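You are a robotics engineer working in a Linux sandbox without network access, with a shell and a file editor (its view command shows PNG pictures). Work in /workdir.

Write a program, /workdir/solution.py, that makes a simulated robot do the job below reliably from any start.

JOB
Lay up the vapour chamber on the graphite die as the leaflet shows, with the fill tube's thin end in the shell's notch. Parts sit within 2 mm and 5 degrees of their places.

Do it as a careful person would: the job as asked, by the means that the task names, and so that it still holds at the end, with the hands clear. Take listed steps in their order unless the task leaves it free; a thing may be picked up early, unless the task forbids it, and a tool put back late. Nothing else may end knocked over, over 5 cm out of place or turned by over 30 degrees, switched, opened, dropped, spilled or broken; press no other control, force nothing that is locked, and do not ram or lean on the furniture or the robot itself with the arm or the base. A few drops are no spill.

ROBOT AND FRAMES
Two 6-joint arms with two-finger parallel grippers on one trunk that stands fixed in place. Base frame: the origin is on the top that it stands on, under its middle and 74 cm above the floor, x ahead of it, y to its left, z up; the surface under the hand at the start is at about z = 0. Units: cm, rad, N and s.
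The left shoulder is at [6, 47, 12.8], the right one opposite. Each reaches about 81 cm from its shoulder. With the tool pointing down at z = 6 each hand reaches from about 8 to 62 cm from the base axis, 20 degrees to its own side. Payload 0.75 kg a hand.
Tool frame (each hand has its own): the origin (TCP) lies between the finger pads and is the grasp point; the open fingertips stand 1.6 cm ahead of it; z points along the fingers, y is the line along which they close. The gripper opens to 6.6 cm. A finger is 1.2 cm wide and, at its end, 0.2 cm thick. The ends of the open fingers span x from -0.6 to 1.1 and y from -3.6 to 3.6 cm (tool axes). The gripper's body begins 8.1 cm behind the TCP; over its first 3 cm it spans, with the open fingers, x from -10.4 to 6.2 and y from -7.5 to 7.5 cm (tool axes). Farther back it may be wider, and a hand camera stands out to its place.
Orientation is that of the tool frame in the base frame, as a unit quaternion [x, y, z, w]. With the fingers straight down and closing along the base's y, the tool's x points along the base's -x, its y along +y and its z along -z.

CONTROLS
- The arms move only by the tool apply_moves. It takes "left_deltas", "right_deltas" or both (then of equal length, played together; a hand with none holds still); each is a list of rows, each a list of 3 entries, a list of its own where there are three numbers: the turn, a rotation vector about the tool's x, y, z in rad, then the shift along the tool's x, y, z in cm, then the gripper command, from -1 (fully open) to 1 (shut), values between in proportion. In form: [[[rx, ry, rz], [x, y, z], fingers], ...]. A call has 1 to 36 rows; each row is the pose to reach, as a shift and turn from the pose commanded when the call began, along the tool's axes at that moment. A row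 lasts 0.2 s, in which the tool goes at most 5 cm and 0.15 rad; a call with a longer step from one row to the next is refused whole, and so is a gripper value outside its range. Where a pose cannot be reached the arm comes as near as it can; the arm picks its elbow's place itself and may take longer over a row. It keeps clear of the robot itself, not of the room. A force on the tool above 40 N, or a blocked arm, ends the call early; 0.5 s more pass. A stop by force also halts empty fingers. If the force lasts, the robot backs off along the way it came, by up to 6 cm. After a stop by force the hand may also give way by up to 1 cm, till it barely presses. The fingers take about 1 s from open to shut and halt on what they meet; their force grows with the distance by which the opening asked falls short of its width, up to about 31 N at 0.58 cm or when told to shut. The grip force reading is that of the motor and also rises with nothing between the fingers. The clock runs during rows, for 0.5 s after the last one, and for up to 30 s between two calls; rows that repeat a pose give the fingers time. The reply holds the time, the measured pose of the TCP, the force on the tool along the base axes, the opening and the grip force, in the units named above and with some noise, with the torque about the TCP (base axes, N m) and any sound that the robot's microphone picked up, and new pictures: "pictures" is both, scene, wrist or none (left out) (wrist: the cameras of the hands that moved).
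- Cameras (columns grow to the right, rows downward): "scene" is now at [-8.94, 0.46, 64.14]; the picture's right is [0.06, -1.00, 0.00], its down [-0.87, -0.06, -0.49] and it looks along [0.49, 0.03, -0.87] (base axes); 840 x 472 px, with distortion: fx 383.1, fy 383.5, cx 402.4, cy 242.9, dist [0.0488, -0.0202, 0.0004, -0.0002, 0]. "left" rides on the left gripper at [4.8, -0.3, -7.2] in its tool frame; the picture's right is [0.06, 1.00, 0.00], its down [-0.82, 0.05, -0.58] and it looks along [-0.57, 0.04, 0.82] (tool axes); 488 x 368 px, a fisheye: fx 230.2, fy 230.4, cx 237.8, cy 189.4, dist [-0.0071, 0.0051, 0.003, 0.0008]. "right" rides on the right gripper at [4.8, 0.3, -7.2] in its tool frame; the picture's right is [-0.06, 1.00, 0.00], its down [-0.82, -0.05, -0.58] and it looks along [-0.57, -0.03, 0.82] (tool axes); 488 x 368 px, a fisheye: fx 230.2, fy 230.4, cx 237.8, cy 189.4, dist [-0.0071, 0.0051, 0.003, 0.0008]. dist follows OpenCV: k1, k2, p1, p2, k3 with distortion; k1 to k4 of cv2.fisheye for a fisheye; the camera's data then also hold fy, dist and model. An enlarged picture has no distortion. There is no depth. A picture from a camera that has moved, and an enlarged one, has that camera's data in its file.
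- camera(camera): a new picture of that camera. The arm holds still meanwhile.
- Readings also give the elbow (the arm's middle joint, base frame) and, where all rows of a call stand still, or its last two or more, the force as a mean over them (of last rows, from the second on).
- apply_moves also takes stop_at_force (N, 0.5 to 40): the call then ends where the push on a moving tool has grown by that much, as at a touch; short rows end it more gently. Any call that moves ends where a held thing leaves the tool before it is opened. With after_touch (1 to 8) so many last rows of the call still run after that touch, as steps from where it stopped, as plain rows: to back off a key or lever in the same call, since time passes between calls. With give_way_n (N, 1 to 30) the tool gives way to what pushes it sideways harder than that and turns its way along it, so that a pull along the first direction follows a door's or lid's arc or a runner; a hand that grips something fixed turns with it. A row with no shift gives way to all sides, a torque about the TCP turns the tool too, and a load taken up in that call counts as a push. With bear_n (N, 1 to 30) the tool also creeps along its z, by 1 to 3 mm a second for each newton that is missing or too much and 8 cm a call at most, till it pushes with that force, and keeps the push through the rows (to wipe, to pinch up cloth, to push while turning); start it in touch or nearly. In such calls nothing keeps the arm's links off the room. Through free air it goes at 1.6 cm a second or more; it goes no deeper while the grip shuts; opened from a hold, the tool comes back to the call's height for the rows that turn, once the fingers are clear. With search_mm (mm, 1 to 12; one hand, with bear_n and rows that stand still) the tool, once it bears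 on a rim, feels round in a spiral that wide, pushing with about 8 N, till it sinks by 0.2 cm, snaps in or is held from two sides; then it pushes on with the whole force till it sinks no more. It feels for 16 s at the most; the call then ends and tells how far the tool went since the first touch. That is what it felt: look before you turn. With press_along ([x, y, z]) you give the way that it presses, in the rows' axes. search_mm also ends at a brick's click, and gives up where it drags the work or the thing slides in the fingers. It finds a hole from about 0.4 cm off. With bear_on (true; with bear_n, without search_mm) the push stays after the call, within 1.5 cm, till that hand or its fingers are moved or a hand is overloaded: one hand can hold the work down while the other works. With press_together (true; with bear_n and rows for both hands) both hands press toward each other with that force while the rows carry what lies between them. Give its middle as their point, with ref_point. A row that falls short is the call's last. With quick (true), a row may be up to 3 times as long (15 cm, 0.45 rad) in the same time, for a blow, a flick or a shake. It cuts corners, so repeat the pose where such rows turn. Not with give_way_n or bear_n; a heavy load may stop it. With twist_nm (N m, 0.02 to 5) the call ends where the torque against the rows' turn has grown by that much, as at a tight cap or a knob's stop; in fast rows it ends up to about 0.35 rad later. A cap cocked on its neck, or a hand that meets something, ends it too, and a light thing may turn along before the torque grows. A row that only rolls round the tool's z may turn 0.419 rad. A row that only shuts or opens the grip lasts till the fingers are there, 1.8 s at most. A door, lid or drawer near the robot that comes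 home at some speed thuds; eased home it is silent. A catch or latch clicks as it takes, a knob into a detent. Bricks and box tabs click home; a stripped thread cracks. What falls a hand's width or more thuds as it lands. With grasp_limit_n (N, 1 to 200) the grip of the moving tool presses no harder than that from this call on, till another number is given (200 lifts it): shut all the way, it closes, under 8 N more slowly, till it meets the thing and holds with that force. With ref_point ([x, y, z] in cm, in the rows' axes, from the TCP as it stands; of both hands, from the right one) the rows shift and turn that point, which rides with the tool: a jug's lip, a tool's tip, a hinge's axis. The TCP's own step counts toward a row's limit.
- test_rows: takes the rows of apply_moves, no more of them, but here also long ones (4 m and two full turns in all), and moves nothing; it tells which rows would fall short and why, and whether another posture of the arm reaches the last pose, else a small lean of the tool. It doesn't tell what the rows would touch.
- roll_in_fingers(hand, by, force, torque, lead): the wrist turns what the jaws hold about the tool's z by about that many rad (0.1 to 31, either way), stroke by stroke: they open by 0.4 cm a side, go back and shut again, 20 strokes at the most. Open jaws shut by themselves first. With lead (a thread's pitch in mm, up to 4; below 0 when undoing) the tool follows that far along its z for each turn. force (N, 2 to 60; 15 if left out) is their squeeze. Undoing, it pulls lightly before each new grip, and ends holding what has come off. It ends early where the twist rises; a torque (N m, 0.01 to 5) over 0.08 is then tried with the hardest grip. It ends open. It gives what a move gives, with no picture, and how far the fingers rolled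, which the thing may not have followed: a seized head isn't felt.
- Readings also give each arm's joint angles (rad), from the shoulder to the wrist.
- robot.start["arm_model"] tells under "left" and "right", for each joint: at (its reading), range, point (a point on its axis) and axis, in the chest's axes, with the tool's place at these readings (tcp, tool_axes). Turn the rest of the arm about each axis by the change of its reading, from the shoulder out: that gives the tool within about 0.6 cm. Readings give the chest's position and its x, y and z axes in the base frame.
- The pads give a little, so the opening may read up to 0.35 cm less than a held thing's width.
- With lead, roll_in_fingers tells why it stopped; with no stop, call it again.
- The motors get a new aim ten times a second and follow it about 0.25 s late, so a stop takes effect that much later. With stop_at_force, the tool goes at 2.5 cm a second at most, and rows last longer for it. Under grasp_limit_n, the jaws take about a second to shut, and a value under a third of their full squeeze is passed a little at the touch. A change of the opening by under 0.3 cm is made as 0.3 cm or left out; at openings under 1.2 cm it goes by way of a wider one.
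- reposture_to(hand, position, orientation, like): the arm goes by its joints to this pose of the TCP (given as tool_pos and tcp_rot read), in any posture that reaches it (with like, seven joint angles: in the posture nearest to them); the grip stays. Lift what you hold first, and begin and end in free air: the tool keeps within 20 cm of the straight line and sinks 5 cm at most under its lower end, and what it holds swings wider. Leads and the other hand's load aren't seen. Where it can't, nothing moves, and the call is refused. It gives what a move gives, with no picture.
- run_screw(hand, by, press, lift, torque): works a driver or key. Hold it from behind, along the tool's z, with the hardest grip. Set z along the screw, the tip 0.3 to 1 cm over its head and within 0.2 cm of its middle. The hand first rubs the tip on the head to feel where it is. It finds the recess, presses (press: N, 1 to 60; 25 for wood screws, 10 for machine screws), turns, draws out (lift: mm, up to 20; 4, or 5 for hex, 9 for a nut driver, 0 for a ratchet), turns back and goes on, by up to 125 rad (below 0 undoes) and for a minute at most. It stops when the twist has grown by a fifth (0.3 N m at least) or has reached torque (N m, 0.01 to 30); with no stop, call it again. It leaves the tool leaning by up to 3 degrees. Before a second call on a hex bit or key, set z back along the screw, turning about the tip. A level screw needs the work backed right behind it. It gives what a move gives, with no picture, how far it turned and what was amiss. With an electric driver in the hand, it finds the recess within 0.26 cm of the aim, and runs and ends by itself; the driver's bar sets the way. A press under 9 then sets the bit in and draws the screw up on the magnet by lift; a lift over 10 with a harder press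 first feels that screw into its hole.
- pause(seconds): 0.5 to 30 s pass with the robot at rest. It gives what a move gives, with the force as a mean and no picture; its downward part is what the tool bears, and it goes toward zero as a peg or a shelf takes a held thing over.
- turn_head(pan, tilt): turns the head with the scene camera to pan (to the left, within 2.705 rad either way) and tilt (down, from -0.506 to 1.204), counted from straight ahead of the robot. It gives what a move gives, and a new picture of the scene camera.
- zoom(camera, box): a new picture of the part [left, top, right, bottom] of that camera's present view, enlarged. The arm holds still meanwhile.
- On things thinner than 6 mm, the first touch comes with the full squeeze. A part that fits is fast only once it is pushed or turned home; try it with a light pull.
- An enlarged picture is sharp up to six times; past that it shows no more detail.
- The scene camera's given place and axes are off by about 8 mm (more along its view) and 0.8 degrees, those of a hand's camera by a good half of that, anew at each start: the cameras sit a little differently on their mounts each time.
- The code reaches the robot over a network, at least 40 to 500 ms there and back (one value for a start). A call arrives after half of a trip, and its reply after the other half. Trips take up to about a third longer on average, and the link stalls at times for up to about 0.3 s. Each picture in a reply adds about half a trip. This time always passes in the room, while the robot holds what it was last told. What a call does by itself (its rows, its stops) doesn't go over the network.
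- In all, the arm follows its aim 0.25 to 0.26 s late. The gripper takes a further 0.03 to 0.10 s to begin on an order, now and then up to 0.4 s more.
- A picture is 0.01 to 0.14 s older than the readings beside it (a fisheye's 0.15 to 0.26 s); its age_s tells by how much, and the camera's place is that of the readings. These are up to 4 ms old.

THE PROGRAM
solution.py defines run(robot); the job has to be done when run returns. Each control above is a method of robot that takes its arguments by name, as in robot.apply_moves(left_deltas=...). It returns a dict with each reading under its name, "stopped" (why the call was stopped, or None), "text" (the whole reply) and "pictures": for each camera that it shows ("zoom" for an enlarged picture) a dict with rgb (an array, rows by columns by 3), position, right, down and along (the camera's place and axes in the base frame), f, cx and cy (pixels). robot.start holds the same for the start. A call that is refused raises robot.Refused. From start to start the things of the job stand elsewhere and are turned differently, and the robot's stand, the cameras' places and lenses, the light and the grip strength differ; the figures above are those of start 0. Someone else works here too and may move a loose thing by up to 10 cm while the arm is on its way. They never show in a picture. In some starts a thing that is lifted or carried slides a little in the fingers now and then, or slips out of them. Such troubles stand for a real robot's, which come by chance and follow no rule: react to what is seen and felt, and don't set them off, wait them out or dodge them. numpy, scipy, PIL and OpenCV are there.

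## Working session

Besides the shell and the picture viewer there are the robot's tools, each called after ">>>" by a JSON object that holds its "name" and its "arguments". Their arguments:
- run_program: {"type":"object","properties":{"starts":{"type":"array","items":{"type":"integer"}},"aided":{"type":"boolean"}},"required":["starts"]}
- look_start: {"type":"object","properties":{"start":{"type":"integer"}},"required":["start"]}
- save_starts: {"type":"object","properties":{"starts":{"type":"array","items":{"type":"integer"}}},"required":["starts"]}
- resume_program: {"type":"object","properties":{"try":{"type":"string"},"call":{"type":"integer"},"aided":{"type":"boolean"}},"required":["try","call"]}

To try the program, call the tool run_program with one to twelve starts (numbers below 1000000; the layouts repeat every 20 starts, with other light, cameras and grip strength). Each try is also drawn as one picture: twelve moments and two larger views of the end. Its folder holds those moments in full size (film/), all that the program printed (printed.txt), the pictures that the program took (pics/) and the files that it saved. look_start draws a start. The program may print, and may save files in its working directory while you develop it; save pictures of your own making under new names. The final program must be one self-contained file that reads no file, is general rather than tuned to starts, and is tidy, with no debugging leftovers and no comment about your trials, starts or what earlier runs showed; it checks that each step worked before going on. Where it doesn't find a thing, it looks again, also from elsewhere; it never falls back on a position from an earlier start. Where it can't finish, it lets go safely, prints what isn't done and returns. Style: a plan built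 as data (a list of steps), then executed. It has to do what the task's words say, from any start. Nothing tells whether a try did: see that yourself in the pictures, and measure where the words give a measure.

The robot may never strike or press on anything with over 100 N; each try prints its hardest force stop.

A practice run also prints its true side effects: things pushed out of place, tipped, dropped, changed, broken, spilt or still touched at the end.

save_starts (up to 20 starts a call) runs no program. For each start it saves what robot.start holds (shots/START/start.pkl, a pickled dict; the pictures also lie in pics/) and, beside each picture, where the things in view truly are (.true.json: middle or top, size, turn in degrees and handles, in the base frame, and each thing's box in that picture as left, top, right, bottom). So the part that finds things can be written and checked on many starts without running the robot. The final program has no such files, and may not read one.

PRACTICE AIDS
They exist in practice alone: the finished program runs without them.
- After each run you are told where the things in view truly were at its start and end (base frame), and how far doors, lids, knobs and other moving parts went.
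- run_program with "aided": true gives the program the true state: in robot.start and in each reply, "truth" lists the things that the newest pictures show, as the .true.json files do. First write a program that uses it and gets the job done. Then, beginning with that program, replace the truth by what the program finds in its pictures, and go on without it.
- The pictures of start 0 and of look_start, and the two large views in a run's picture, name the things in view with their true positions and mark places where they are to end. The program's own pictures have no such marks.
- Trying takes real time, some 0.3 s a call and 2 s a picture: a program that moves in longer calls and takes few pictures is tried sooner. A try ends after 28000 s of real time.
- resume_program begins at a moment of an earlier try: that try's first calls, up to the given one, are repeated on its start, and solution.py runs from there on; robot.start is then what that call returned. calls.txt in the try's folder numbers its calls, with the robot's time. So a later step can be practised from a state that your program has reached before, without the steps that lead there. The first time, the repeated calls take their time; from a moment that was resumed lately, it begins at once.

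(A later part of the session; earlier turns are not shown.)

```bash
cd /workdir/dev; cat p5_arm.py p6_hand.py p7_bench.py
```

```text
# ---------------------------------------------------------------- the arms

JOINTS = [0, 1, 3, 4, 5, 6]
FULL_OPENING = 6.6
TRAVEL_HEIGHT = 12.0


def tool_down(yaw):
    """The tool's axes with the fingers straight down and its x, the camera's side, toward yaw."""
    return turn(UP * yaw) @ np.diag([1.0, -1.0, -1.0])


class Arm:
    """An arm's kinematics, and a Kalman filter for where its camera truly is.

    The filter's state holds six numbers each for the errors of the base, the joints' zeros, their
    sag, their sag under a load, the camera's mount, and a local rest that fades with travel.
    """

    REST = np.array([0.15, 0.15, 0.15, 0.008, 0.008, 0.008])
    PLAY = np.array([0.03, 0.03, 0.03, 0.002, 0.002, 0.002])
    UNTRIED = np.diag(np.r_[1.2, 1.2, 0.3, 0.004, 0.004, 0.015, [0.025] * 6, [0.02] * 6,
                            [0.03] * 6, [0.3] * 3, [0.008] * 3, REST] ** 2)

    def __init__(self, start, side):
        model = start["arm_model"][side]
        chest = pose(start["chest position"], np.array(start["chest axes"]).T)
        self.zero, self.limits = np.array(model["at"])[JOINTS], np.array(model["range"])[JOINTS]
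        self.pivots = apply(chest, np.array(model["point"])[JOINTS])
        self.axes = unit(np.array(model["axis"])[JOINTS]) @ chest[:3, :3].T
        axes = Rotation.from_matrix(np.array(model["tool_axes"]).T).as_matrix()
        self.tool_at_zero = chest @ pose(model["tcp"], axes)
        self.mount = inverse(self.tool_at_zero) @ View.stated_frame(start["pictures"][side])
        self.errors, self.doubt = np.zeros(36), self.UNTRIED
        self.seen_at, self.load = self.zero, 0.0

    def chain(self, joints):
        """The tool's pose as the motors read it, and its Jacobian."""
        frame, axes, pivots = np.eye(4), [], []
        for axis, pivot, spin in zip(self.axes, self.pivots,
                                     turn(self.axes * (joints - self.zero)[:, None])):
            axes.append(frame[:3, :3] @ axis)
            pivots.append(apply(frame, pivot))
            frame = frame @ pose(pivot - spin @ pivot, spin)
        frame = frame @ self.tool_at_zero
        return frame, np.vstack([np.cross(axes, frame[:3, 3] - pivots).T, np.transpose(axes)])

    def tool(self, joints):
        return self.chain(joints)[0]

    def camera(self, joints, errors=None):
        """The camera's true pose at these joint readings."""
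        base, zeros, sag, loaded, mount, rest = (self.errors if errors is None
                                                 else errors).reshape(6, 6)
        levers = self.chain(joints)[1][2] / 40
        tool = self.tool(joints + zeros + levers * (sag + loaded * self.load))
        return nudge(nudge(np.eye(4), base) @ tool @ nudge(self.mount, mount), rest)

    def solve(self, frame, joints, forward=None):
        """The joints near these that bring forward (default: the tool) to frame, or None."""
        for _ in range(40):
            tool, jacobian = self.chain(joints)
            now = forward(joints) if forward else tool
            jacobian[:3] += np.cross(jacobian[3:].T, now[:3, 3] - tool[:3, 3]).T
            miss = gap(frame, now)
            if norm(miss * [1, 1, 1, 20, 20, 20]) < 0.002:
                return joints
            step = np.linalg.lstsq(jacobian, miss, rcond=None)[0]
            joints = joints + step / max(1, np.abs(step).max() / 0.4)
        return None

    def posture(self, frame):
        """Rough joint angles, elbow up, for a tool that points downward at frame."""
        offset = frame[:3, 3] - self.pivots[0]
        joints = np.array([np.arctan2(offset[1], offset[0]) * self.axes[0, 2], 0, 1.4, 0, 1.7, 0])
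        tool, jacobian = self.chain(joints)
        joints[5] = wrap(yaw_of(frame) - yaw_of(tool)) * np.sign(jacobian[5, 5])
        return joints

    def allows(self, joints, margin=0.05):
        return joints is not None and bool(
            ((joints > self.limits[:, 0] + margin) & (joints < self.limits[:, 1] - margin)).all())

    def sensitivity(self, joints):
        now = self.camera(joints)
        return np.array([gap(self.camera(joints, self.errors + 1e-5 * e), now)
                         for e in np.eye(36)]).T / 1e-5

    def expect(self, joints):
        """The camera's expected pose and its covariance, after the travel since the last look."""
        kept = np.r_[np.ones(30), [np.exp(-norm(joints - self.seen_at) / 0.5)] * 6]
        self.errors, self.doubt = self.errors * kept, self.doubt * np.outer(kept, kept)
        self.doubt[30:, 30:] += np.diag(self.REST ** 2 * (1 - kept[30:] ** 2) + self.PLAY ** 2)
        self.seen_at = joints
        slopes = self.sensitivity(joints)
        return self.camera(joints), slopes @ self.doubt @ slopes.T

    def learn(self, joints, frame, doubt):
        """Takes in the camera's pose and covariance, as fitted with the expectation as prior."""
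        for _ in range(3):
            slopes = self.sensitivity(joints)
            expected = slopes @ self.doubt @ slopes.T
            gain = self.doubt @ slopes.T @ np.linalg.inv(expected)
            self.errors = self.errors + gain @ gap(frame, self.camera(joints))
        self.doubt = self.doubt - gain @ (expected - doubt) @ gain.T



class Interrupted(Exception):
    """A move ended early, or a check failed; the step has to be begun anew."""


class Hand:
    """Moves one arm. Poses are those of the middle between the fingertips, in the world."""

    FRICTION = np.array([0.006, 0.010, 0.010, 0.004, 0.004, 0.007])
    LIFTING = np.array([0, 1, 1, 0, 0, 0])
    # A stroke turns every joint, and always this way, so that friction holds each back alike.
    WAY = np.array([-1, 1, 1, 1, -1, -1])
    SWAY = np.array([0.010, 0, 0, -0.019, 0, 0.022])

    def __init__(self, robot, side):
        self.robot, self.side, self.arm = robot, side, Arm(robot.start, side)
        self.lens = View(robot.start["pictures"][side], Body(side))
        self.camera, self.jaws = self.lens.camera, Body("jaws")
        self.to_tips = inverse(self.arm.mount) @ pose((0.3, 0, 1.6))
        self.held = self.hold = None
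        self.fingers, self.parked, self.calibrated = -1.0, False, False
        self.droop = np.zeros(6)
        self.read(robot.start)
        self.aim = self.joints

    def read(self, reply):
        """Takes in a reply; the tool's pose sharpens the coarsely rounded joint readings."""
        side = self.side
        joints = np.array(reply[side + "_joint angles"])[JOINTS]
        tool, jacobian = self.arm.chain(joints)
        stated = pose(reply[side + "_tool_pos"],
                      Rotation.from_quat(reply[side + "_tcp_rot"]).as_matrix())
        weights = np.array([0.06, 0.06, 0.06, 1, 1, 1])
        self.joints = joints + np.linalg.lstsq(
            np.vstack([jacobian * weights[:, None], np.eye(6)]),
            np.r_[gap(stated, tool) * weights, np.zeros(6)], rcond=None)[0]
        self.opening = reply[side + "_gripper_width"]
        self.jaws.shape = jaws_shape(self.opening)
        self.put_camera(self.arm.camera(self.joints))

    def put_camera(self, frame):
        self.camera.frame, self.jaws.frame = frame, frame @ self.to_tips
        if self.held:
            self.held.frame = self.jaws.frame @ self.hold

    def tips(self, joints):
        return self.arm.camera(joints) @ self.to_tips

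    def solve(self, frame, joints=None):
        """The joint angles that bring the fingertips to frame, or None if there are none."""
        joints = self.arm.solve(frame, self.arm.posture(frame) if joints is None else joints,
                                self.tips)
        return joints if self.arm.allows(joints) else None

    def reach(self, frame, joints=None):
        joints = self.solve(frame, joints)
        if joints is None:
            raise Interrupted(f"the {self.side} arm cannot reach there")
        return joints

    def rows(self, path):
        steps = [inverse(self.arm.tool(self.aim)) @ self.arm.tool(joints) for joints in path]
        return {self.side + "_deltas": [[turn_of(step[:3, :3]).round(7).tolist(),
                                         step[:3, 3].round(6).tolist(), self.fingers]
                                        for step in steps]}

    def play(self, aims, **options):
        """Commands these joint angles in turn, one row each, or more where the step is long."""
        self.parked, path = False, []
        for start, end in zip([self.aim] + aims, aims):
            step = gap(self.arm.tool(end), self.arm.tool(start))
            count = int(max(norm(step[:3]) / 4.5, norm(step[3:]) / 0.135)) + 1
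            path += list(np.linspace(start, end, count + 1)[1:])
        for first in range(0, len(path), 36):
            part = path[first:first + 36]
            reply = self.robot.apply_moves(**self.rows(part), **options)
            self.read(reply)
            self.aim = self.joints if reply["stopped"] else part[-1]
            if reply["stopped"]:
                raise Interrupted(reply["stopped"])

    def line(self, start, end, pace=3.0):
        """Joint angles along a straight line of the tool, at most pace cm apart."""
        a, b = self.arm.tool(start)[:3, 3], self.arm.tool(end)[:3, 3]
        spin = sum(norm(gap(self.arm.tool(start + (end - start) * (k + 1) / 4),
                            self.arm.tool(start + (end - start) * k / 4))[3:]) for k in range(4))
        count = int(max(norm(b - a) / pace, spin / 0.11)) + 1
        path = []
        for share in np.arange(1, count + 1) / count:
            joints = start + (end - start) * share
            frame = pose(a + (b - a) * share, self.arm.tool(joints)[:3, :3])
            solved = self.arm.solve(frame, joints)
            path.append(joints if solved is None else solved)
        return path

    def order(self, joints, way):
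        """The aim that brings the soft joints to these angles, when they turn this way."""
        sag = np.array([0, 0.0004, 0.0003, 0, 0, 0]) * -self.arm.chain(joints)[1][2]
        return joints - sag - self.droop * self.LIFTING + self.FRICTION * way

    def go(self, *stops, pace=3.0):
        """Moves along straight lines through these joint angles."""
        path = [self.joints]
        for joints in stops:
            path += self.line(path[-1], joints, pace)
        ways = (np.diff(path, axis=0) / 0.004).clip(-1, 1)
        self.play([self.order(joints, way) for joints, way in zip(path[1:], ways)])

    def shift(self, height, pace=0.75):
        self.go(self.reach(lifted(self.jaws.frame, height), self.joints), pace=pace)

    def wiggle(self, offset, radius=0.2):
        """Presses toward this offset while circling, which eases a part onto its pins."""
        circle = radius * Shape.spokes(UP, 8)
        self.go(*[self.reach(pose(offset + spoke) @ self.jaws.frame, self.joints)
                  for spoke in (*circle, *circle, 0)])

    def rise(self, height):
        """Lifts the fingertips straight up to this height, or as far as the arm reaches."""
        for _ in range(2):
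            missing = height - self.jaws.position[2]
            while missing > 0.5 and self.solve(lifted(self.jaws.frame, missing + 1),
                                               self.joints) is None:
                missing -= 1
            if missing > 0.5:
                self.shift(missing, pace=1.2)

    def stroke(self, frame, gain):
        """Arrives at frame from above, briskly and always alike, and learns how the joints droop."""
        joints = self.reach(frame, self.joints)
        start = self.order(self.reach(lifted(frame, 1.0), joints) + self.SWAY, -self.WAY)
        end = self.order(joints, self.WAY) - self.droop * (1 - self.LIFTING)
        self.play(self.line(self.aim, start, 2.0)
                  + [end + (start - end) * share for share in (1, 0.6, 0.25, 0)])
        self.droop = self.droop + gain * (self.joints - joints).clip(-0.015, 0.015)

    def set_fingers(self, opening):
        """Sets the opening that the next rows ask for."""
        self.fingers = float(np.clip(1 - 2 * opening / FULL_OPENING, -1, 1))

    def grip(self, opening, **options):
        """Opens or shuts the fingers, with the arm's aim eased first so that it does not creep."""
        self.play([self.order(self.joints, 0)])
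        self.set_fingers(opening)
        self.play([self.aim] * 2, **options)

    def has(self, kind):
        """Whether the fingers stand as far apart as such a part is wide."""
        return kind.width - 0.45 < self.opening < kind.width + 0.15

    def repose(self, joints):
        """Goes to these joint angles by an absolute order, so that the aim is known exactly."""
        tool = self.arm.tool(joints)
        self.read(self.robot.reposture_to(
            hand=self.side, position=tool[:3, 3].tolist(), like=np.insert(joints, 2, 0).tolist(),
            orientation=Rotation.from_matrix(tool[:3, :3]).as_quat().tolist()))
        self.aim = joints

    def park(self):
        """Takes the hand aside, in front of its shoulder and out of the scene camera's view."""
        if not self.parked:
            frame = pose(self.arm.pivots[1] + (20, 0, 14), tool_down(np.pi))
            joints = self.arm.solve(frame, self.arm.posture(frame))
            self.rise(TRAVEL_HEIGHT)
            self.go(joints)
            self.repose(joints)
            self.parked = True


# ---------------------------------------------------------------- the bench

BOARDS = ["ribbed board", "pegged board"]
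PARTS = ["shell", "sheet", "wick", "block", "weight", "ring", "ring", "ring", "tube"]
INVENTORY = ["die"] + BOARDS + PARTS
SCENE_DOUBT = spread(0.8, 1.2, 0.015, 0.01)
TILTS = np.vstack([np.zeros(3), 0.2 * Shape.spokes(UP, 4), 0.4 * Shape.spokes(UP, 8)])
PLAIN_TO_SEE = 0.25     # the evidence at which the search for a thing ends


class Thing(Body):
    """A thing on the bench. A fixed one has its final place; a stray one may lie anyhow."""

    def __init__(self, name, frame, stray=False):
        super().__init__(name, KINDS[name].shape, frame)
        self.kind, self.fixed, self.stray = KINDS[name], name == "die", stray

    @property
    def doubt(self):
        return spread(0.2, 0.2, 0.03, 0.02) if self.stray else spread(0.15, 0.01, 0.001, 0.015)

    def underside(self):
        rim = outline(self.kind)[0]
        points = np.vstack([rim * share for share in (1, 0.6, 0.3)])
        return apply(self.frame, np.c_[points, [self.shape.corners()[:, 2].min()] * len(points)])

    def extent(self):
        return apply(self.frame, self.shape.corners())

    def area(self, margin=0.0):
        corners = self.extent()[:, :2]
        return np.c_[corners.min(axis=0) - margin, corners.max(axis=0) + margin]


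class Bench:
    """What is known of the things on the bench, and the cameras' ways of finding it out."""

    def __init__(self, robot):
        self.robot = robot
        self.hands = [Hand(robot, side) for side in ("left", "right")]
        self.things, self.close_ups, self.lost_at, self.touched = [], [], [], False
        picture = robot.start["pictures"]["scene"]
        self.stated = View.stated_frame(picture)
        self.eye = Body("scene", frame=self.stated)
        self.colour, self.ground = bench_colour(View(picture, self.eye)), None

    def named(self, name):
        return [thing for thing in self.things if thing.name == name]

    def missing(self, name):
        return len(self.named(name)) < INVENTORY.count(name)

    def lose(self, thing):
        self.things.remove(thing)
        self.lost_at.append(thing.position[:2])

    def solids(self):
        return self.things + [hand.jaws for hand in self.hands]

    def picture(self, camera):
        self.close_ups = []
        return View(self.robot.camera(camera=camera.name)["pictures"][camera.name], camera)

    def close_up(self, whole, points, margin=6):
        """An enlarged part of a whole picture that holds these points."""
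        size = np.array([whole.width, whole.height])
        pixels = whole.pixels(points).clip(0, size)
        middle = (pixels.min(axis=0) + pixels.max(axis=0)) / 2
        half = np.maximum(middle - pixels.min(axis=0) + margin, size / 14)
        for view in self.close_ups:
            if (view.focal[0] > 0.3 * whole.focal[0] * (size / half).min()
                    and view.inside(view.pixels(points), 15).all()):
                return view
        middle = middle.clip(size / 14, size * 13 / 14)
        box = np.r_[(middle - half).clip(0), np.minimum(middle + half, size)]
        reply = self.robot.zoom(camera=whole.camera.name, box=box.round(1).tolist())
        self.close_ups.append(View(reply["pictures"]["zoom"], whole.camera))
        return self.close_ups[-1]

    def is_vacant(self, name, spot):
        """Whether a part of this name may lie here, for all that is known."""
        rivals = [thing for thing in self.things
                  if thing.name == name or (thing.name in PARTS and not thing.fixed)]
        return (all(norm(thing.position[:2] - spot[:2]) > thing.kind.width / 2 for thing in rivals)
                and not self.ground.clutter([spot]))

    def guesses(self, view, name, height, area=BENCH_AREA, cell=0.2):
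        """For each of the likeliest free places in this view, the ways the thing may lie there."""
        kind, stray = KINDS[name], self.touched and name in PARTS
        found = [(score, frame)
                 for score, frame in candidates(view, kind, height, self.colour, area, cell, 12)
                 if name not in PARTS or self.is_vacant(name, frame[:3, 3])]
        yaws = (0, np.pi) if kind.period > np.pi else (0,)
        return [[Thing(name, frame @ flat(0, 0, 0, yaw) @ inverse(pose(kind.middle)), stray)
                 for yaw in yaws] for score, frame in found[:4] if score > 0.7 * found[0][0]]

    def clearance(self, points, but):
        """How near the points come to the bench and the things on it; below zero if they enter."""
        return min([points[:, 2].min()]
                   + [thing.shape.distance(apply(inverse(thing.frame), points))
                      for thing in self.things if thing is not but])

    def surface(self, thing, ray, depth):
        """Moves a thing back along the line of sight till it lies no deeper than this in others."""
        while self.clearance(thing.underside(), thing) < -depth:
            thing.frame = pose(-0.15 * ray) @ thing.frame

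    def settle(self, view, thing):
        """Fits a guess to a picture and returns the evidence for it. A stray one may lie aslant."""
        if not thing.stray:
            fit([view], thing, self.solids(), spread(0.3, 0.01, 0.001, 0.03))
            return evidence(view, thing, self.solids())
        ray = unit(thing.position - view.camera.position)
        lowest = flat(*(thing.position - ray * thing.position[2] / ray[2]), yaw_of(thing.frame))
        doubt = spread(0.3, 0.1, 0.09, 0.07) + np.pad(0.7 * np.outer(ray, ray), (0, 3))
        fits = []
        for seed in [thing.frame] + [lowest @ pose(rotation=turn(tilt)) for tilt in TILTS]:
            thing.frame = seed
            self.surface(thing, ray, 0.1)
            fit([view], thing, [hand.jaws for hand in self.hands], doubt)
            self.surface(thing, ray, 0.3)
            fits.append((evidence(view, thing, self.solids()) - 0.05 * tilt_of(thing.frame),
                         thing.frame))
        score, thing.frame = max(fits, key=BY_SCORE)
        return score

    def find(self, name, whole, places):
        """Looks for one more thing of this name in these places: pairs of area and height."""
        fits = []
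        for area, height in places:
            view, cell = whole, np.clip(np.ptp(area, axis=1).max() / 250, 0.06, 0.2)
            if area is not BENCH_AREA:
                view = self.close_up(whole, [(x, y, height) for x, y in product(*area)])
            fits += [(self.settle(self.close_up(whole, things[0].extent()), thing), thing)
                     for things in self.guesses(view, name, height, area, cell) for thing in things]
            score, thing = max(fits, key=BY_SCORE, default=(0, None))
            if score > PLAIN_TO_SEE:
                break
        if score > 0.05:
            self.things.append(thing)

    def places(self, whole, name):
        """Where the scene camera is to look for a thing: first where something has changed."""
        kind, die, places = KINDS[name], self.named("die")[0].area(1), []
        changes = self.ground.changes(whole) if self.touched and name in PARTS else []
        for area in sorted(changes, key=lambda area: norm(area.mean(axis=1) - self.lost_at[-1])):
            on_die = (area[:, 0] < die[:, 1]).all() and (die[:, 0] < area[:, 1]).all()
            places += [(self.ground.raised(area, height + kind.top), height)
                       for height in ((1.5, 5.0) if on_die else (0.8,))]
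        if kind.width < 2:
            places += [(board.area(), kind.rest) for board in self.named("pegged board")]
        return places + [(BENCH_AREA, kind.rest)]

    def level_scene(self, views, reaches):
        """Fits the scene camera's height and tilt together with all things' places."""
        priors = {thing: (thing.frame, spread(2, 0.005, 0.0005, 0.05)) for thing in self.things}
        priors[self.eye] = (self.stated, SCENE_DOUBT)
        refine(traces_of(views, self.things, self.things), priors, reaches)

    def confirm(self, whole, thing):
        """Fits a known thing to a close-up, and forgets it if it is no longer there."""
        before = thing.frame
        if fit([self.close_up(whole, thing.extent())], thing, self.things, thing.doubt) < SEEN:
            thing.frame = before
            self.lose(thing)

    def find_fixtures(self, whole):
        """Finds the die and the boards, and by them where the scene camera truly is."""
        for name in ["die"] + BOARDS:
            self.things.append(max(self.guesses(whole, name, 0)[0], key=partial(self.settle, whole)))
        self.level_scene([whole], (4, 3, 3, 2, 2))
        for thing in list(self.things):
            self.confirm(whole, thing)
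        self.level_scene(self.close_ups, (4, 3, 2, 2))

    def survey(self):
        """With the scene camera: checks the known places, and looks for whatever is missing."""
        whole = self.picture(self.eye)
        for thing in [thing for thing in self.things if not thing.fixed]:
            self.confirm(whole, thing)
        if not self.touched:
            self.things = []
            self.find_fixtures(whole)
            self.ground = Ground(whole, self.colour, self.things)
        for name in BOARDS + PARTS:
            if self.missing(name) and not self.missing("die"):
                self.find(name, whole, self.places(whole, name))
        if not self.touched:
            self.ground = Ground(whole, self.colour, self.things)

    def calibrate(self, hand):
        """Measures where the fingertips are in the hand's camera, unless that is known."""
        if not hand.calibrated:
            jaws, self.close_ups = hand.jaws, []
            tips = apply(jaws.frame, finger_points(hand.opening, [0, 1]))
            hand.calibrated = SEEN < fit([self.close_up(hand.lens, tips, 12)], jaws, [],
                                         spread(0.4, 0.4, 0.008, 0.008), (5, 3, 2, 1.5))
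            if hand.calibrated:
                hand.to_tips = inverse(hand.camera.frame) @ jaws.frame
            hand.put_camera(hand.camera.frame)

    def look(self, hand, points, part=None):
        """Finds where the hand truly is, by a loose part and what lies near it, or by the die.

        Returns a close-up of the points.
        """
        camera, whole = hand.camera, self.picture(hand.camera)
        expected, doubt = hand.arm.expect(hand.joints)
        hand.put_camera(expected)
        close = self.close_up(whole, points)
        if part:
            marks = [thing for thing in self.things
                     if thing.shape.distance(apply(inverse(thing.frame), [part.position])) < 12]
        else:
            marks = [thing for thing in self.things if thing.fixed]
        priors = {camera: (expected, doubt), **{m: (m.frame, m.doubt) for m in marks if not m.fixed}}

        def traces(*views, of=marks):
            hand.put_camera(camera.frame)
            return traces_of(views, of, self.solids())

        search(traces(whole), camera, 2 * doubt)
        refine(traces(whole), priors)
        if not part:
            search(traces(whole, close), camera, spread(0.05, 0.05, 0.003, 0.003))
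        elif part.stray and norm(part.position - hand.jaws.position) > 6:
            self.settle(close, part)
            priors[part] = (part.frame, part.doubt)
        else:
            search(traces(close, of=[part]), part, part.doubt + spread(0, 0.12, 0.008, 0))
        if hand.held:
            self.check_hold(hand, [close])
        final = traces(whole, close)
        found = refine(final, priors)[:6, :6]
        seen = (agreement([trace for trace in final if trace.body is part]) > SEEN if part
                else agreement(final) > 0.8 * SEEN)
        for mark in priors.keys() - ({camera, part} if seen else set()):
            mark.frame = priors[mark][0]
        hand.put_camera(camera.frame)
        if not seen:
            raise Interrupted(f"the {part.name if part else 'die'} is not where it was")
        hand.arm.learn(hand.joints, camera.frame, found)
        return close

    def lies_reversed(self, view, part):
        """Whether the picture shows the part's ends the other way round than supposed."""
        others, merit = [thing for thing in self.solids() if thing is not part], 0
        for sign, yaw in ((-1, 0), (1, np.pi)):
            for trace in matched(view, [Thing(part.name, part.frame @ flat(0, 0, 0, yaw))], others):
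                telling = np.abs(np.abs(trace.points[:, 0]) - part.kind.mark_x) < 0.45
                merit += sign * (trace.support() - SEEN)[telling].sum()
        return merit > 3

    def check_hold(self, hand, views):
        """Measures how the part lies in the fingers."""
        part, axes, fits = hand.held, np.kron(np.eye(2), hand.jaws.frame[:3, :3]), []
        for slip in (1, 4, 10):
            hand.put_camera(hand.camera.frame)
            doubt = np.diag(np.square([0.1 * slip, 0.05, 0.1 * slip, 0.015, 0.03 * slip, 0.01]))
            score = fit(views, part, self.solids(), axes @ doubt @ axes.T)
            fits.append((score - 0.01 * slip, part.frame))
            if score > 1.5 * SEEN:
                break
        score, part.frame = max(fits, key=BY_SCORE)
        if score < SEEN:
            raise Interrupted(f"the {part.name} does not lie in the fingers as it should")
        hand.hold = inverse(hand.jaws.frame) @ part.frame
```

```bash
cd /workdir/dev; cat p8_grasp.py p9_job.py dbg.py drop.py
```

```text
# ---------------------------------------------------------------- choosing a grasp

LEANS = (0, 0.2, -0.2, 0.4, -0.4, 0.55, -0.55)
GRIPPER_BODY = np.array([(x, y, -10) for x in np.linspace(-10.7, 6.2, 5)
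                         for y in np.linspace(-7.5, 7.5, 5)])


@dataclass
class Grasp:
    """A way to move a part: the hand, its fingertips in the part's frame, and both ends' turns."""
    cost: float
    hand: Hand
    tips: np.ndarray
    at_pick: np.ndarray
    at_seat: np.ndarray


def likenesses(name):
    """The turns that leave a part looking the same."""
    if name == "tube":
        return [pose(rotation=turn([0, roll, 0])) for roll in (0, 0.25, -0.25, 0.45, -0.45)]
    return [flat(0, 0, 0, yaw) for yaw in np.arange(0, 6.2, KINDS[name].period or np.pi / 8)]


def grips(part, lean):
    """Fingertip poses in a part's frame: closing across it, leaning about the closing line."""
    kind = part.kind
    across = np.pi / 2 if kind.size[1] > kind.size[0] else 0
    slides = (0, -0.12, 0.12) if part.stray and kind.period else (0,)
    return [flat(*(kind.grip + UP * 0.25 * abs(lean)), across + yaw)
            @ pose((slide * max(kind.size), 0, 0), tool_down(0) @ turn([0, lean, 0]))
            for slide in slides for yaw in ((0, np.pi) if kind.period > np.pi else (0,))]


def openings(part):
    """How wide the fingers are before they take a part, and after they let go of it."""
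    return np.minimum(FULL_OPENING, part.kind.width + np.array([1.0 if part.stray else 1.5, 1.0]))


def site_cost(bench, hand, part, tips, opening):
    """How awkward it is to have the fingertips there, and to come and go from above."""
    clutter = bench.ground.clutter(apply(tips, GRIPPER_BODY))
    low = hand.solve(tips) if clutter < 0.4 else None
    high = None if low is None else hand.solve(lifted(tips, TRAVEL_HEIGHT - tips[2, 3]), low)
    if high is None or not hand.arm.allows(high, 0.25) or not hand.arm.allows(low, 0.25):
        return np.inf
    points = apply(lifted(tips, 0.35), finger_points(opening, np.arange(0, 5, 0.3)))
    room = bench.clearance(points, part)
    return (3 * np.arccos(-tips[2, 2].clip(-1, 1)) + 3 * max(0, 0.7 - high[2]) + 0.05 * abs(low[5])
            + 10 * max(0, 0.3 - room) + 4 * clutter)


def release_height(step, kind, tips):
    """How far above its seat a part is let go, when the fingertips hold it there."""
    return max(0.0, step.floor - apply(tips, finger_points(kind.width, [0]))[:, 2].min())


def choose_grasp(bench, step, part, seat, failures):
    """The easiest grasp with which one hand can both take the part and set it on its seat.

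    After failures the costs are scattered, so that another grasp gets its turn.
    """
    best, scatter = None, partial(np.random.default_rng(failures).uniform, 0, 0.3 * failures)
    for lean, hand in product(LEANS, bench.hands):
        if best and best.cost < 6 * abs(lean):
            break
        for tips in grips(part, lean):
            sites = part.frame, lifted(seat, release_height(step, part.kind, tips))
            ends = [min(((site_cost(bench, hand, part, frame @ same @ tips, opening) + scatter(), same)
                         for same in likenesses(part.name)), key=BY_SCORE)
                    for frame, opening in zip(sites, openings(part))]
            cost = ends[0][0] + ends[1][0] + 0.6 * norm(tips[:2, 3] - part.kind.grip[:2])
            if cost < (best.cost if best else np.inf):
                best = Grasp(cost, hand, tips, ends[0][1], ends[1][1])
    if best is None:
        raise Interrupted(f"no hand reaches both the {part.name} and its place")
    return best


# ---------------------------------------------------------------- the job

@dataclass
class Step:
    """Sets one part on its seat, given in the frame of the thing that takes it."""
    title: str
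    part: str
    on: str
    seat: tuple
    entry: float            # above the seat: where the part meets its pins, posts or forks
    floor: float = -9.0     # above the seat: how low the fingertips may go


PLAN = [
    Step("shell on the die's pins", "shell", "die", (0, 0, BED_TOP), PIN_TOP - BED_TOP),
    Step("wick over the posts", "wick", "shell", (0, 0, FLOOR), POST_TOP - FLOOR,
         floor=RIM - FLOOR + 0.25),
    *[Step(f"ring on post {number}", "ring", "shell", (x, 0, FLOOR + WICK_H),
           POST_TOP - FLOOR - WICK_H, floor=0.1) for number, x in enumerate(POSTS, 1)],
    Step("fill tube in the forks and the notch", "tube", "die", (NOTCH_X, TUBE_Y, TUBE_Z), 0.7),
    Step("closing sheet on the pins", "sheet", "die", (0, 0, BED_TOP + RIM),
         PIN_TOP - BED_TOP - RIM, floor=0.15),
    Step("pressure block on the pins", "block", "die", (0, 0, BED_TOP + RIM + SHEET_H),
         PIN_TOP - BED_TOP - RIM - SHEET_H),
    Step("ring weight on the block's peg", "weight", "block", (0, 0, BLOCK_H), PEG_TOP - BLOCK_H),
]
ATTEMPTS = 9
LOOKOUTS = list(product((12, 32), (-33, -11, 11, 33)))


class Job:
    """Carries out the steps of the plan, and begins a step anew when it goes wrong."""

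    def __init__(self, robot):
        self.bench = Bench(robot)
        self.troubles = (Interrupted, robot.Refused)
        self.grasp = self.taken_from = self.drift = None

    def clear_hands(self, but=None):
        for hand in self.bench.hands:
            if hand is not but:
                hand.park()

    def survey(self):
        self.clear_hands()
        for hand in self.bench.hands:
            self.bench.calibrate(hand)
        self.bench.survey()

    def scan(self, name, x, y):
        """Looks for a part from above this spot, with the camera of a hand."""
        bench = self.bench
        choices = [(hand, pose((x, y, TRAVEL_HEIGHT), tool_down(yaw)))
                   for hand in bench.hands for yaw in np.arange(4) * np.pi / 2]
        costs = [site_cost(bench, hand, None, tips, FULL_OPENING)
                 + 20 * bench.ground.clutter(apply(tips, GRIPPER_BODY)) for hand, tips in choices]
        if min(costs) > 3:
            return
        hand, tips = choices[int(np.argmin(costs))]
        self.clear_hands(but=hand)
        hand.rise(TRAVEL_HEIGHT)
        hand.set_fingers(FULL_OPENING)
        hand.go(hand.reach(tips))
        with suppress(Interrupted):
            bench.look(hand, [(x, y, 0)])
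        area = np.array([[x], [y]]) + [-11, 11]
        bench.find(name, bench.picture(hand.camera),
                   [(area, height) for height in (0.0, RACK_TOP, BED_TOP + RIM)])

    def locate(self, name, distrust):
        """A part of this name that is still to be used; a stray one comes first."""
        bench = self.bench
        for part in bench.named(name):
            if distrust and part.stray and not part.fixed:
                bench.lose(part)
        for spot in bench.lost_at[:-4:-1] + LOOKOUTS:
            if bench.missing(name):
                self.scan(name, *spot)
        found = [part for part in bench.named(name) if not part.fixed]
        if not found:
            raise Interrupted(f"the {name} is nowhere to be seen")
        return max(found, key=lambda part: part.stray)

    @staticmethod
    def steer(hand, goal, across, upright):
        """Strokes the fingertips to goal until they come to rest within this slack."""
        droop, short = hand.droop, []
        for count in range(16):
            hand.stroke(goal, gain=max(0.25, 0.7 / (1 + count / 2)))
            miss = gap(goal, hand.jaws.frame)
            excess = max(np.hypot(norm(miss[:2]), 4 * miss[5]) / across, abs(miss[2]) / upright,
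                         norm(miss[3:5]) / 0.03)
            if excess < 1 + max(0, count - 4) / 8:
                return
            short = short[-3:] + [-miss[2]]
            if len(short) == 4 and min(short) > max(0.2, np.ptp(short)):
                break
        hand.droop = droop
        raise Interrupted(f"the {hand.side} hand does not come to rest where it should")

    def sight(self, hand, part):
        """Looks at a part that is about to be taken, and at which way round it lies."""
        view = self.bench.look(hand, part.extent(), part)
        if part.kind.period > np.pi and self.bench.lies_reversed(view, part):
            part.frame = part.frame @ flat(0, 0, 0, np.pi)
            raise Interrupted(f"the {part.name} lies the other way round")

    def approach(self, part, height):
        """Brings the open fingers to this height over the part, and looks at it."""
        hand, goal = self.grasp.hand, part.frame @ self.grasp.tips
        hand.set_fingers(openings(part)[0])
        hand.go(hand.reach(lifted(goal, height - goal[2, 3])))
        self.bench.calibrate(hand)
        self.sight(hand, part)

    def pick(self, part):
        """Takes a part. Where it lies flat on something, the fingertips feel for that first."""
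        tips, hand, kind = self.grasp.tips, self.grasp.hand, part.kind
        depth = kind.top - kind.grip[2]
        self.approach(part, min(part.extent()[:, 2].max() + 3, TRAVEL_HEIGHT))
        self.steer(hand, lifted(part.frame @ tips, depth + 0.7), 0.25, 0.25)
        self.sight(hand, part)
        goal = part.frame @ tips
        if self.bench.clearance(apply(goal, finger_points(hand.opening, [0])), part) > 0.4:
            self.steer(hand, goal, 0.15, 0.15 if part.stray else 0.1)
        else:
            self.steer(hand, lifted(goal, depth + 0.5), 0.12, 0.2)
            hand.go(hand.reach(lifted(goal, -0.55), hand.joints), pace=0.5)
            hand.set_fingers(kind.width + 0.4)
            hand.play([hand.aim] * 4)
        self.taken_from = part.frame
        hand.grip(0, grasp_limit_n=kind.squeeze)
        if not hand.has(kind):
            raise Interrupted(f"the fingers missed the {part.name}")
        offset = gap(inverse(hand.jaws.frame) @ part.frame, inverse(tips))
        hand.held, hand.hold = part, nudge(inverse(tips), offset * [1, 0, 1, 1, 1, 0])
        hand.arm.load = kind.mass

    def watch(self, seat):
        """Looks at the held part; returns the step from its seat to where it is."""
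        hand = self.grasp.hand
        corners = hand.held.shape.corners()
        self.bench.look(hand, np.vstack([apply(hand.held.frame, corners), apply(seat, corners)]))
        return gap(hand.held.frame, seat)

    def over(self, seat, height):
        """Where the fingertips are when they hold the part this high over its seat."""
        return lifted(seat, height) @ inverse(self.grasp.hand.hold)

    def carry(self, step, seat):
        """Brings the held part over its seat, by way of a place where it does not hide the die."""
        hand = self.grasp.hand
        top = max(thing.extent()[:, 2].max() for thing in self.bench.things if thing is not hand.held)
        goal = self.over(seat, top + 2.5 - seat[2, 3])
        aside = min((pose(1.25 * k * hand.held.kind.width * goal[:3, 1]) @ goal for k in SIDES),
                    key=lambda frame: (hand.solve(frame) is None, norm(frame[:2, 3])))
        hand.rise(goal[2, 3])
        hand.go(hand.reach(aside))
        self.watch(seat)
        hand.go(*[hand.reach(self.over(seat, height), hand.joints)
                  for height in (top + 2.5 - seat[2, 3], step.entry + 1.8)])
        self.steer(hand, self.over(seat, step.entry + 1.1), 0.2, 0.25)
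        self.watch(seat)
        self.drift = np.zeros(6)

    def lower(self, step, seat):
        """Lines the held part up and lowers it, looking after each move; tells if it is down."""
        hand, kind = self.grasp.hand, self.grasp.hand.held.kind
        release = release_height(step, kind, inverse(hand.hold))
        hover, stalls = max(step.entry + 0.25, release), 0

        def aside(miss):
            return np.hypot(norm(miss[:2]), miss[5] * max(kind.size) / 2 if kind.period else 0)

        if hand.held.position[2] < seat[2, 3] + step.entry:
            hand.rise(self.over(seat, hover + 0.5)[2, 3])
        self.steer(hand, nudge(self.over(seat, hover), -self.drift), 0.07, 0.12)
        miss = self.watch(seat)
        if max(aside(miss + self.drift), 2 * norm(miss[3:5])) > 0.12:
            return False
        for count in range(12):
            threaded, left = miss[2] < step.entry - 0.28, miss[2] - release
            if left < 0.2 + 0.25 * stalls * threaded:
                return aside(miss) < (0.25 if threaded else 0.12)
            if aside(miss) > 0.3 or stalls > 3:
                return False
            before, wanted = miss, min(left + 0.05, 1.3 if threaded and not stalls else 0.9)
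            if stalls or (count and aside(miss) > 0.12):
                hand.wiggle(np.r_[-miss[:2], -wanted])
            else:
                hand.shift(-wanted, pace=0.6)
            miss = self.watch(seat)
            stalls = stalls + 1 if before[2] - miss[2] < 0.3 * wanted else 0
            if count == 0 and release < step.entry:
                self.drift[:2] = 0.6 * (miss - before)[:2]
        return False

    def place(self, step, seat):
        for tries in range(9):
            if tries % 3 == 0:
                self.carry(step, seat)
            if self.lower(step, seat):
                return
        raise Interrupted(f"the {step.part} does not go down onto its seat")

    @staticmethod
    def let_go(hand):
        width, hand.held, hand.arm.load = hand.opening, None, 0.0
        hand.grip(min(FULL_OPENING, width + 1.1))
        hand.rise(max(hand.jaws.position[2] + 2.5, PIN_TOP + 1))
        hand.grip(FULL_OPENING)

    def is_seated(self, part, seat):
        """Looks whether the part lies on its seat; if so, it counts as fixed from now on."""
        bench, hand, before = self.bench, self.grasp.hand, part.frame
        part.frame = seat
        view, fits = bench.look(hand, part.extent()), []
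        for doubt in (spread(0.08, 0.002, 0.0005, 0.015), spread(0.1, 0.25, 0.04, 0.02)):
            part.frame = seat
            fit([view], part, bench.solids(), doubt)
            fits.append((evidence(view, part, bench.solids()), gap(part.frame, seat)))
        (level, miss), (free, slant) = fits
        lift = slant[2] + norm(slant[3:5]) * max(part.kind.size) / 2
        part.fixed = bool(level > 0.05 and norm(miss[:2]) < 0.19
                          and (lift < 0.25 or free < level + 0.08))
        part.frame = nudge(seat, miss) if part.fixed else before
        return part.fixed

    def attempt(self, step, failures):
        bench = self.bench
        if bench.missing("die"):
            raise Interrupted("the die is nowhere to be seen")
        seat = bench.named(step.on)[0].frame @ pose(step.seat)
        if not (self.grasp and self.grasp.hand.held):
            part = self.locate(step.part, distrust=failures in (3, 6))
            bench.touched = True
            for _ in range(2 if part.stray else 1):
                self.grasp = choose_grasp(bench, step, part, seat, failures)
                part.frame = part.frame @ self.grasp.at_pick
                self.clear_hands(but=self.grasp.hand)
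                self.grasp.hand.rise(TRAVEL_HEIGHT)
                self.approach(part, TRAVEL_HEIGHT)
            if norm(part.position - seat[:3, 3]) < 0.5 and self.is_seated(part, seat):
                return
            self.pick(part)
        part, seat = self.grasp.hand.held, seat @ self.grasp.at_seat
        self.place(step, seat)
        part.stray = True
        self.let_go(self.grasp.hand)
        if not self.is_seated(part, seat):
            self.bench.lose(part)
            raise Interrupted(f"the {part.name} is not on its seat")

    def put_back(self, hand):
        """Sets the held part down where it was taken."""
        part = hand.held
        try:
            hand.rise(TRAVEL_HEIGHT)
            for height in (TRAVEL_HEIGHT - self.taken_from[2, 3], 1.5):
                hand.go(hand.reach(self.over(self.taken_from, height)))
            self.steer(hand, self.over(self.taken_from, 0.15), 0.15, 0.3)
        finally:
            self.bench.lose(part)
            self.let_go(hand)

    def recover(self, keep_hold):
        """Frees the hands after a trouble and, unless one still has its part, surveys anew."""
        for hand in (hand for hand in self.bench.hands if not hand.parked):
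            hand.arm.doubt = Arm.UNTRIED
            hand.play([hand.aim] * 4)
            if hand.held and not hand.has(hand.held.kind):
                self.bench.lose(hand.held)
                hand.held, hand.arm.load = None, 0.0
            if not hand.held and hand.fingers == 1:
                self.let_go(hand)
            hand.rise(TRAVEL_HEIGHT)
            hand.repose(hand.joints)
            if hand.held and not keep_hold:
                self.put_back(hand)
        if not any(hand.held for hand in self.bench.hands):
            self.survey()

    def do(self, step):
        """Tells whether the step got done."""
        for failures in range(ATTEMPTS):
            try:
                self.attempt(step, failures)
                return True
            except self.troubles as trouble:
                print(f"{step.title}: {trouble}")
            for _ in range(3):
                with suppress(*self.troubles):
                    self.recover(keep_hold=failures % 3 < 2)
                    break
        return False


def run(robot):
    job = Job(robot)
    left = list(PLAN)
    with suppress(*job.troubles):
        job.survey()
    while left and job.do(left[0]):
        left.pop(0)
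    with suppress(*job.troubles):
        job.clear_hands()
    print("Not done: " + "; ".join(step.title for step in left) if left else "The lay-up is done.")


import pickle,time,traceback
np.set_printoptions(precision=2,suppress=True,linewidth=190)
REC=[];CLOCK=[0];NCALL=[0];LOOKS=[];SURVEYS=[]
class Tap:
    def __init__(s,r): s._r=r;s.start=r.start;s.Refused=r.Refused;REC.append(('start',{},r.start))
    def __getattr__(s,n):
        f=getattr(s._r,n)
        def g(**k):
            try: o=f(**k)
            except s.Refused as e: say('REFUSED',n,e);raise
            REC.append((n,k,o));NCALL[0]+=1
            if 'clock' in o: CLOCK[0]=o['clock']
            if o.get('stopped'): say('STOPPED',o['stopped'])
            ex=[l for l in o.get('text','').split('\n') if l.strip() and not l.startswith(('left_','right_','clock','chest','head','stopped')) and 'joints allow' not in l and n not in('zoom','camera')]
            if ex: say('TEXT',n,ex)
            return o
        return g
def say(*a): print('[%d %.0f]'%(NCALL[0],CLOCK[0]),*a,flush=True)
def md(g): return '%s mm %s deg'%((g[:3]*10).round(1),np.degrees(g[3:]).round(1))
def wrapm(cls,name,static=False):
    def deco(w):
        f=getattr(cls,name);g=lambda *a,**k:w(f,*a,**k);setattr(cls,name,staticmethod(g) if static else g)
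    return deco
def snap(b): return [(t.name,t.frame.copy(),t.fixed) for t in b.things]
@wrapm(Bench,'calibrate')
def _(f,b,h):
    t=h.to_tips;c=h.calibrated;f(b,h)
    if not c: say('calib',h.side,h.calibrated,'cam from tips',inverse(h.to_tips)[:3,3],md(gap(h.to_tips,t)))
@wrapm(Bench,'survey')
def _(f,b,*a,**k):
    n0=NCALL[0];before=snap(b);r=f(b,*a,**k);SURVEYS.append(dict(call=n0,end=NCALL[0],before=before,things=snap(b),eye=b.eye.frame))
    for t in b.things: say('  thing',t.name,t.position,round(np.degrees(yaw_of(t.frame)),1),'tilt %.0f'%np.degrees(tilt_of(t.frame)),'STRAY'*bool(t.stray),'fixed'*bool(t.fixed))
    return r
@wrapm(Bench,'settle')
def _(f,b,v,t):
    s=f(b,v,t);say('   fit',t.name,t.position,'yaw %.0f tilt %.0f'%(np.degrees(yaw_of(t.frame)),np.degrees(tilt_of(t.frame))),round(s,3));return s
@wrapm(Bench,'look')
def _(f,b,h,*a,**k):
    e=h.tips(h.joints);hold=h.hold;t0=time.time();n0=NCALL[0];before=snap(b);V=None
    try:
        V=f(b,h,*a,**k);return V
    finally:
        txt=''
        if V:
            for t in b.things:
                tr=traces_of([V],[t],b.solids()) if norm(t.position-h.jaws.position)<22 else []
                for x in tr: x.match(2)
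                if tr and len(tr[0].points)>25: txt+=' %s:%.2f'%(t.name[:4],agreement(tr))
        LOOKS.append(dict(call=n0,end=NCALL[0],side=h.side,before=before,things=snap(b),camera=h.camera.frame,expected=e@inverse(h.to_tips),jaws=h.jaws.frame,opening=h.opening,held=b.things.index(h.held) if h.held in b.things else None,joints=h.joints))
        say('look',h.side[0],h.jaws.position,'innov',md(gap(h.jaws.frame,e)),txt,('hold '+str(h.hold[:3,3])+' d '+md(gap(h.hold,hold))+(' MISS '+md(gap(h.held.frame,SEAT[0])) if SEAT else '')) if h.held else '','%.1fs'%(time.time()-t0))
SEAT=[]
@wrapm(Hand,'stroke')
def _(f,h,frame,*a,**k):
    f(h,frame,*a,**k);say('   stroke',md(gap(h.jaws.frame,frame)))
@wrapm(Hand,'shift')
def _(f,h,d,*a,**k):
    j=h.jaws.frame;f(h,d,*a,**k);say('   shift %.2f'%d,md(gap(h.jaws.frame,j)),'F',REC[-1][2][h.side+'_wrist_force'])
@wrapm(Hand,'wiggle')
def _(f,h,d,*a,**k):
    j=h.jaws.frame;f(h,d,*a,**k);say('   wiggle',d,md(gap(h.jaws.frame,j)),'F',REC[-1][2][h.side+'_wrist_force'])
@wrapm(Hand,'grip')
def _(f,h,o,**k):
    j=h.jaws.frame;f(h,o,**k);say('   grip %.1f'%o,'->',h.opening,REC[-1][2][h.side+'_gripper_force'],md(gap(h.jaws.frame,j)))
@wrapm(Job,'approach')
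def _(f,j,p,h):
    g=j.grasp
    if h==TRAVEL_HEIGHT: say('PICK',p.name,g.hand.side,'cost %.2f'%g.cost,'tips',g.tips[:3,3],g.tips[:3,2],'at',p.position,'tilt %.0f'%np.degrees(tilt_of(p.frame)),'STRAY'*bool(p.stray))
    return f(j,p,h)
@wrapm(Job,'lower')
def _(f,j,s,seat):
    r=f(j,s,seat);say('  lower',r);return r
@wrapm(Job,'carry')
def _(f,j,s,seat):
    SEAT[:]=[seat];say('PLACE',s.title,seat[:3,3]);return f(j,s,seat)
@wrapm(Job,'scan')
def _(f,j,*a):
    say('SCAN',*a);return f(j,*a)
@wrapm(Job,'recover')
def _(f,j,**k):
    say('RECOVER',k)
    try: return f(j,**k)
    except Exception as e: say('recover failed',repr(e));raise
@wrapm(Job,'let_go',True)
def _(f,h):
    say('LET GO',h.held and h.held.position);return f(h)
_ev=evidence;EV=[]
def evidence(v,b,o):
    e=_ev(v,b,o);EV.append((e,b.frame));return e
@wrapm(Bench,'lies_reversed')
def _(f,b,v,p):
    m=[]
    for yaw in (0,np.pi):
        for t in matched(v,[Thing(p.name,p.frame@flat(0,0,0,yaw))],[x for x in b.solids() if x is not p]):
            m.append((t.support()-SEEN)[np.abs(np.abs(t.points[:,0])-p.kind.mark_x)<0.45].sum())
    say('      way round own, twin',np.array(m));return f(b,v,p)
@wrapm(Job,'is_seated')
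def _(f,j,p,seat):
    r=f(j,p,seat);say('VERIFY',p.name,r,*['| %.2f %s'%(e[0],md(gap(e[1],seat))) for e in EV[-2:]]);return r
_run=run
def run(robot):
    t0=time.time()
    try: _run(Tap(robot))
    except Exception: print(traceback.format_exc())
    finally:
        say('real %.0f s'%(time.time()-t0));pickle.dump((REC,LOOKS,SURVEYS),open('rec.pkl','wb'))
FULL={'shell':'milled shell','wick':'holed wick','ring':'sintered ring','tube':'fill tube','sheet':'closing sheet','block':'pressure block','weight':'ring weight'}
CUR=[None]
def truth(name):
    for n,k,o in REC[::-1][:30]:
        t=o.get('truth')
        t=t.get('things') if isinstance(t,dict) else t
        r=[(x['centre'],x['yaw'],x['tilt']) for x in t or [] if x['name']==FULL[name]]
        if r: return r
@wrapm(Job,'attempt')
def _(f,j,s,n):
    CUR[0]=s.part
    if n and truth(s.part): say('TRUTH',s.part,truth(s.part))
    return f(j,s,n)
_cand=candidates
def candidates(v,k,h,b,a,c,m=5):
    r=_cand(v,k,h,b,a,c,m)
    if CUR[0]: say('   cand h %.1f'%h,np.array(a).ravel().round(),*['%.2f@%s'%(s,f[:2,3].round(1)) for s,f in r[:4]])
    return r


# forced drops (practice only)
import zlib
DROP=dict(done=set(),armed=None)
_go=Hand.go
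def go(h,*stops,**k):
    if DROP['armed'] is not None and h.held and norm(h.arm.tool(stops[-1])[:2,3]-h.arm.tool(h.joints)[:2,3])>3:
        share=DROP['armed'];DROP['armed']=None
        path=h.line(h.joints,stops[-1]);_go(h,path[min(len(path)-1,int(share*len(path)))])
        say('FORCED DROP',h.held.name,'share %.2f'%share,h.held.position)
        h.fingers=float(max(-1,1-2*(h.opening+0.9)/FULL_OPENING));h.play([h.aim]*3);h.fingers=1.0;h.play([h.aim]*6)
        raise Interrupted('forced drop')
    return _go(h,*stops,**k)
Hand.go=go
@wrapm(Job,'carry')
def _(f,j,s,seat):
    if s.title not in DROP['done']:
        DROP['done'].add(s.title);r=np.random.default_rng(zlib.crc32((s.title+str(j.bench.stated[0,3])).encode()))
        if s.part in DROPS: DROP['armed']=r.uniform(0,1)
    return f(j,s,seat)
DROPS=('shell','wick','ring','tube','sheet','block','weight')
```

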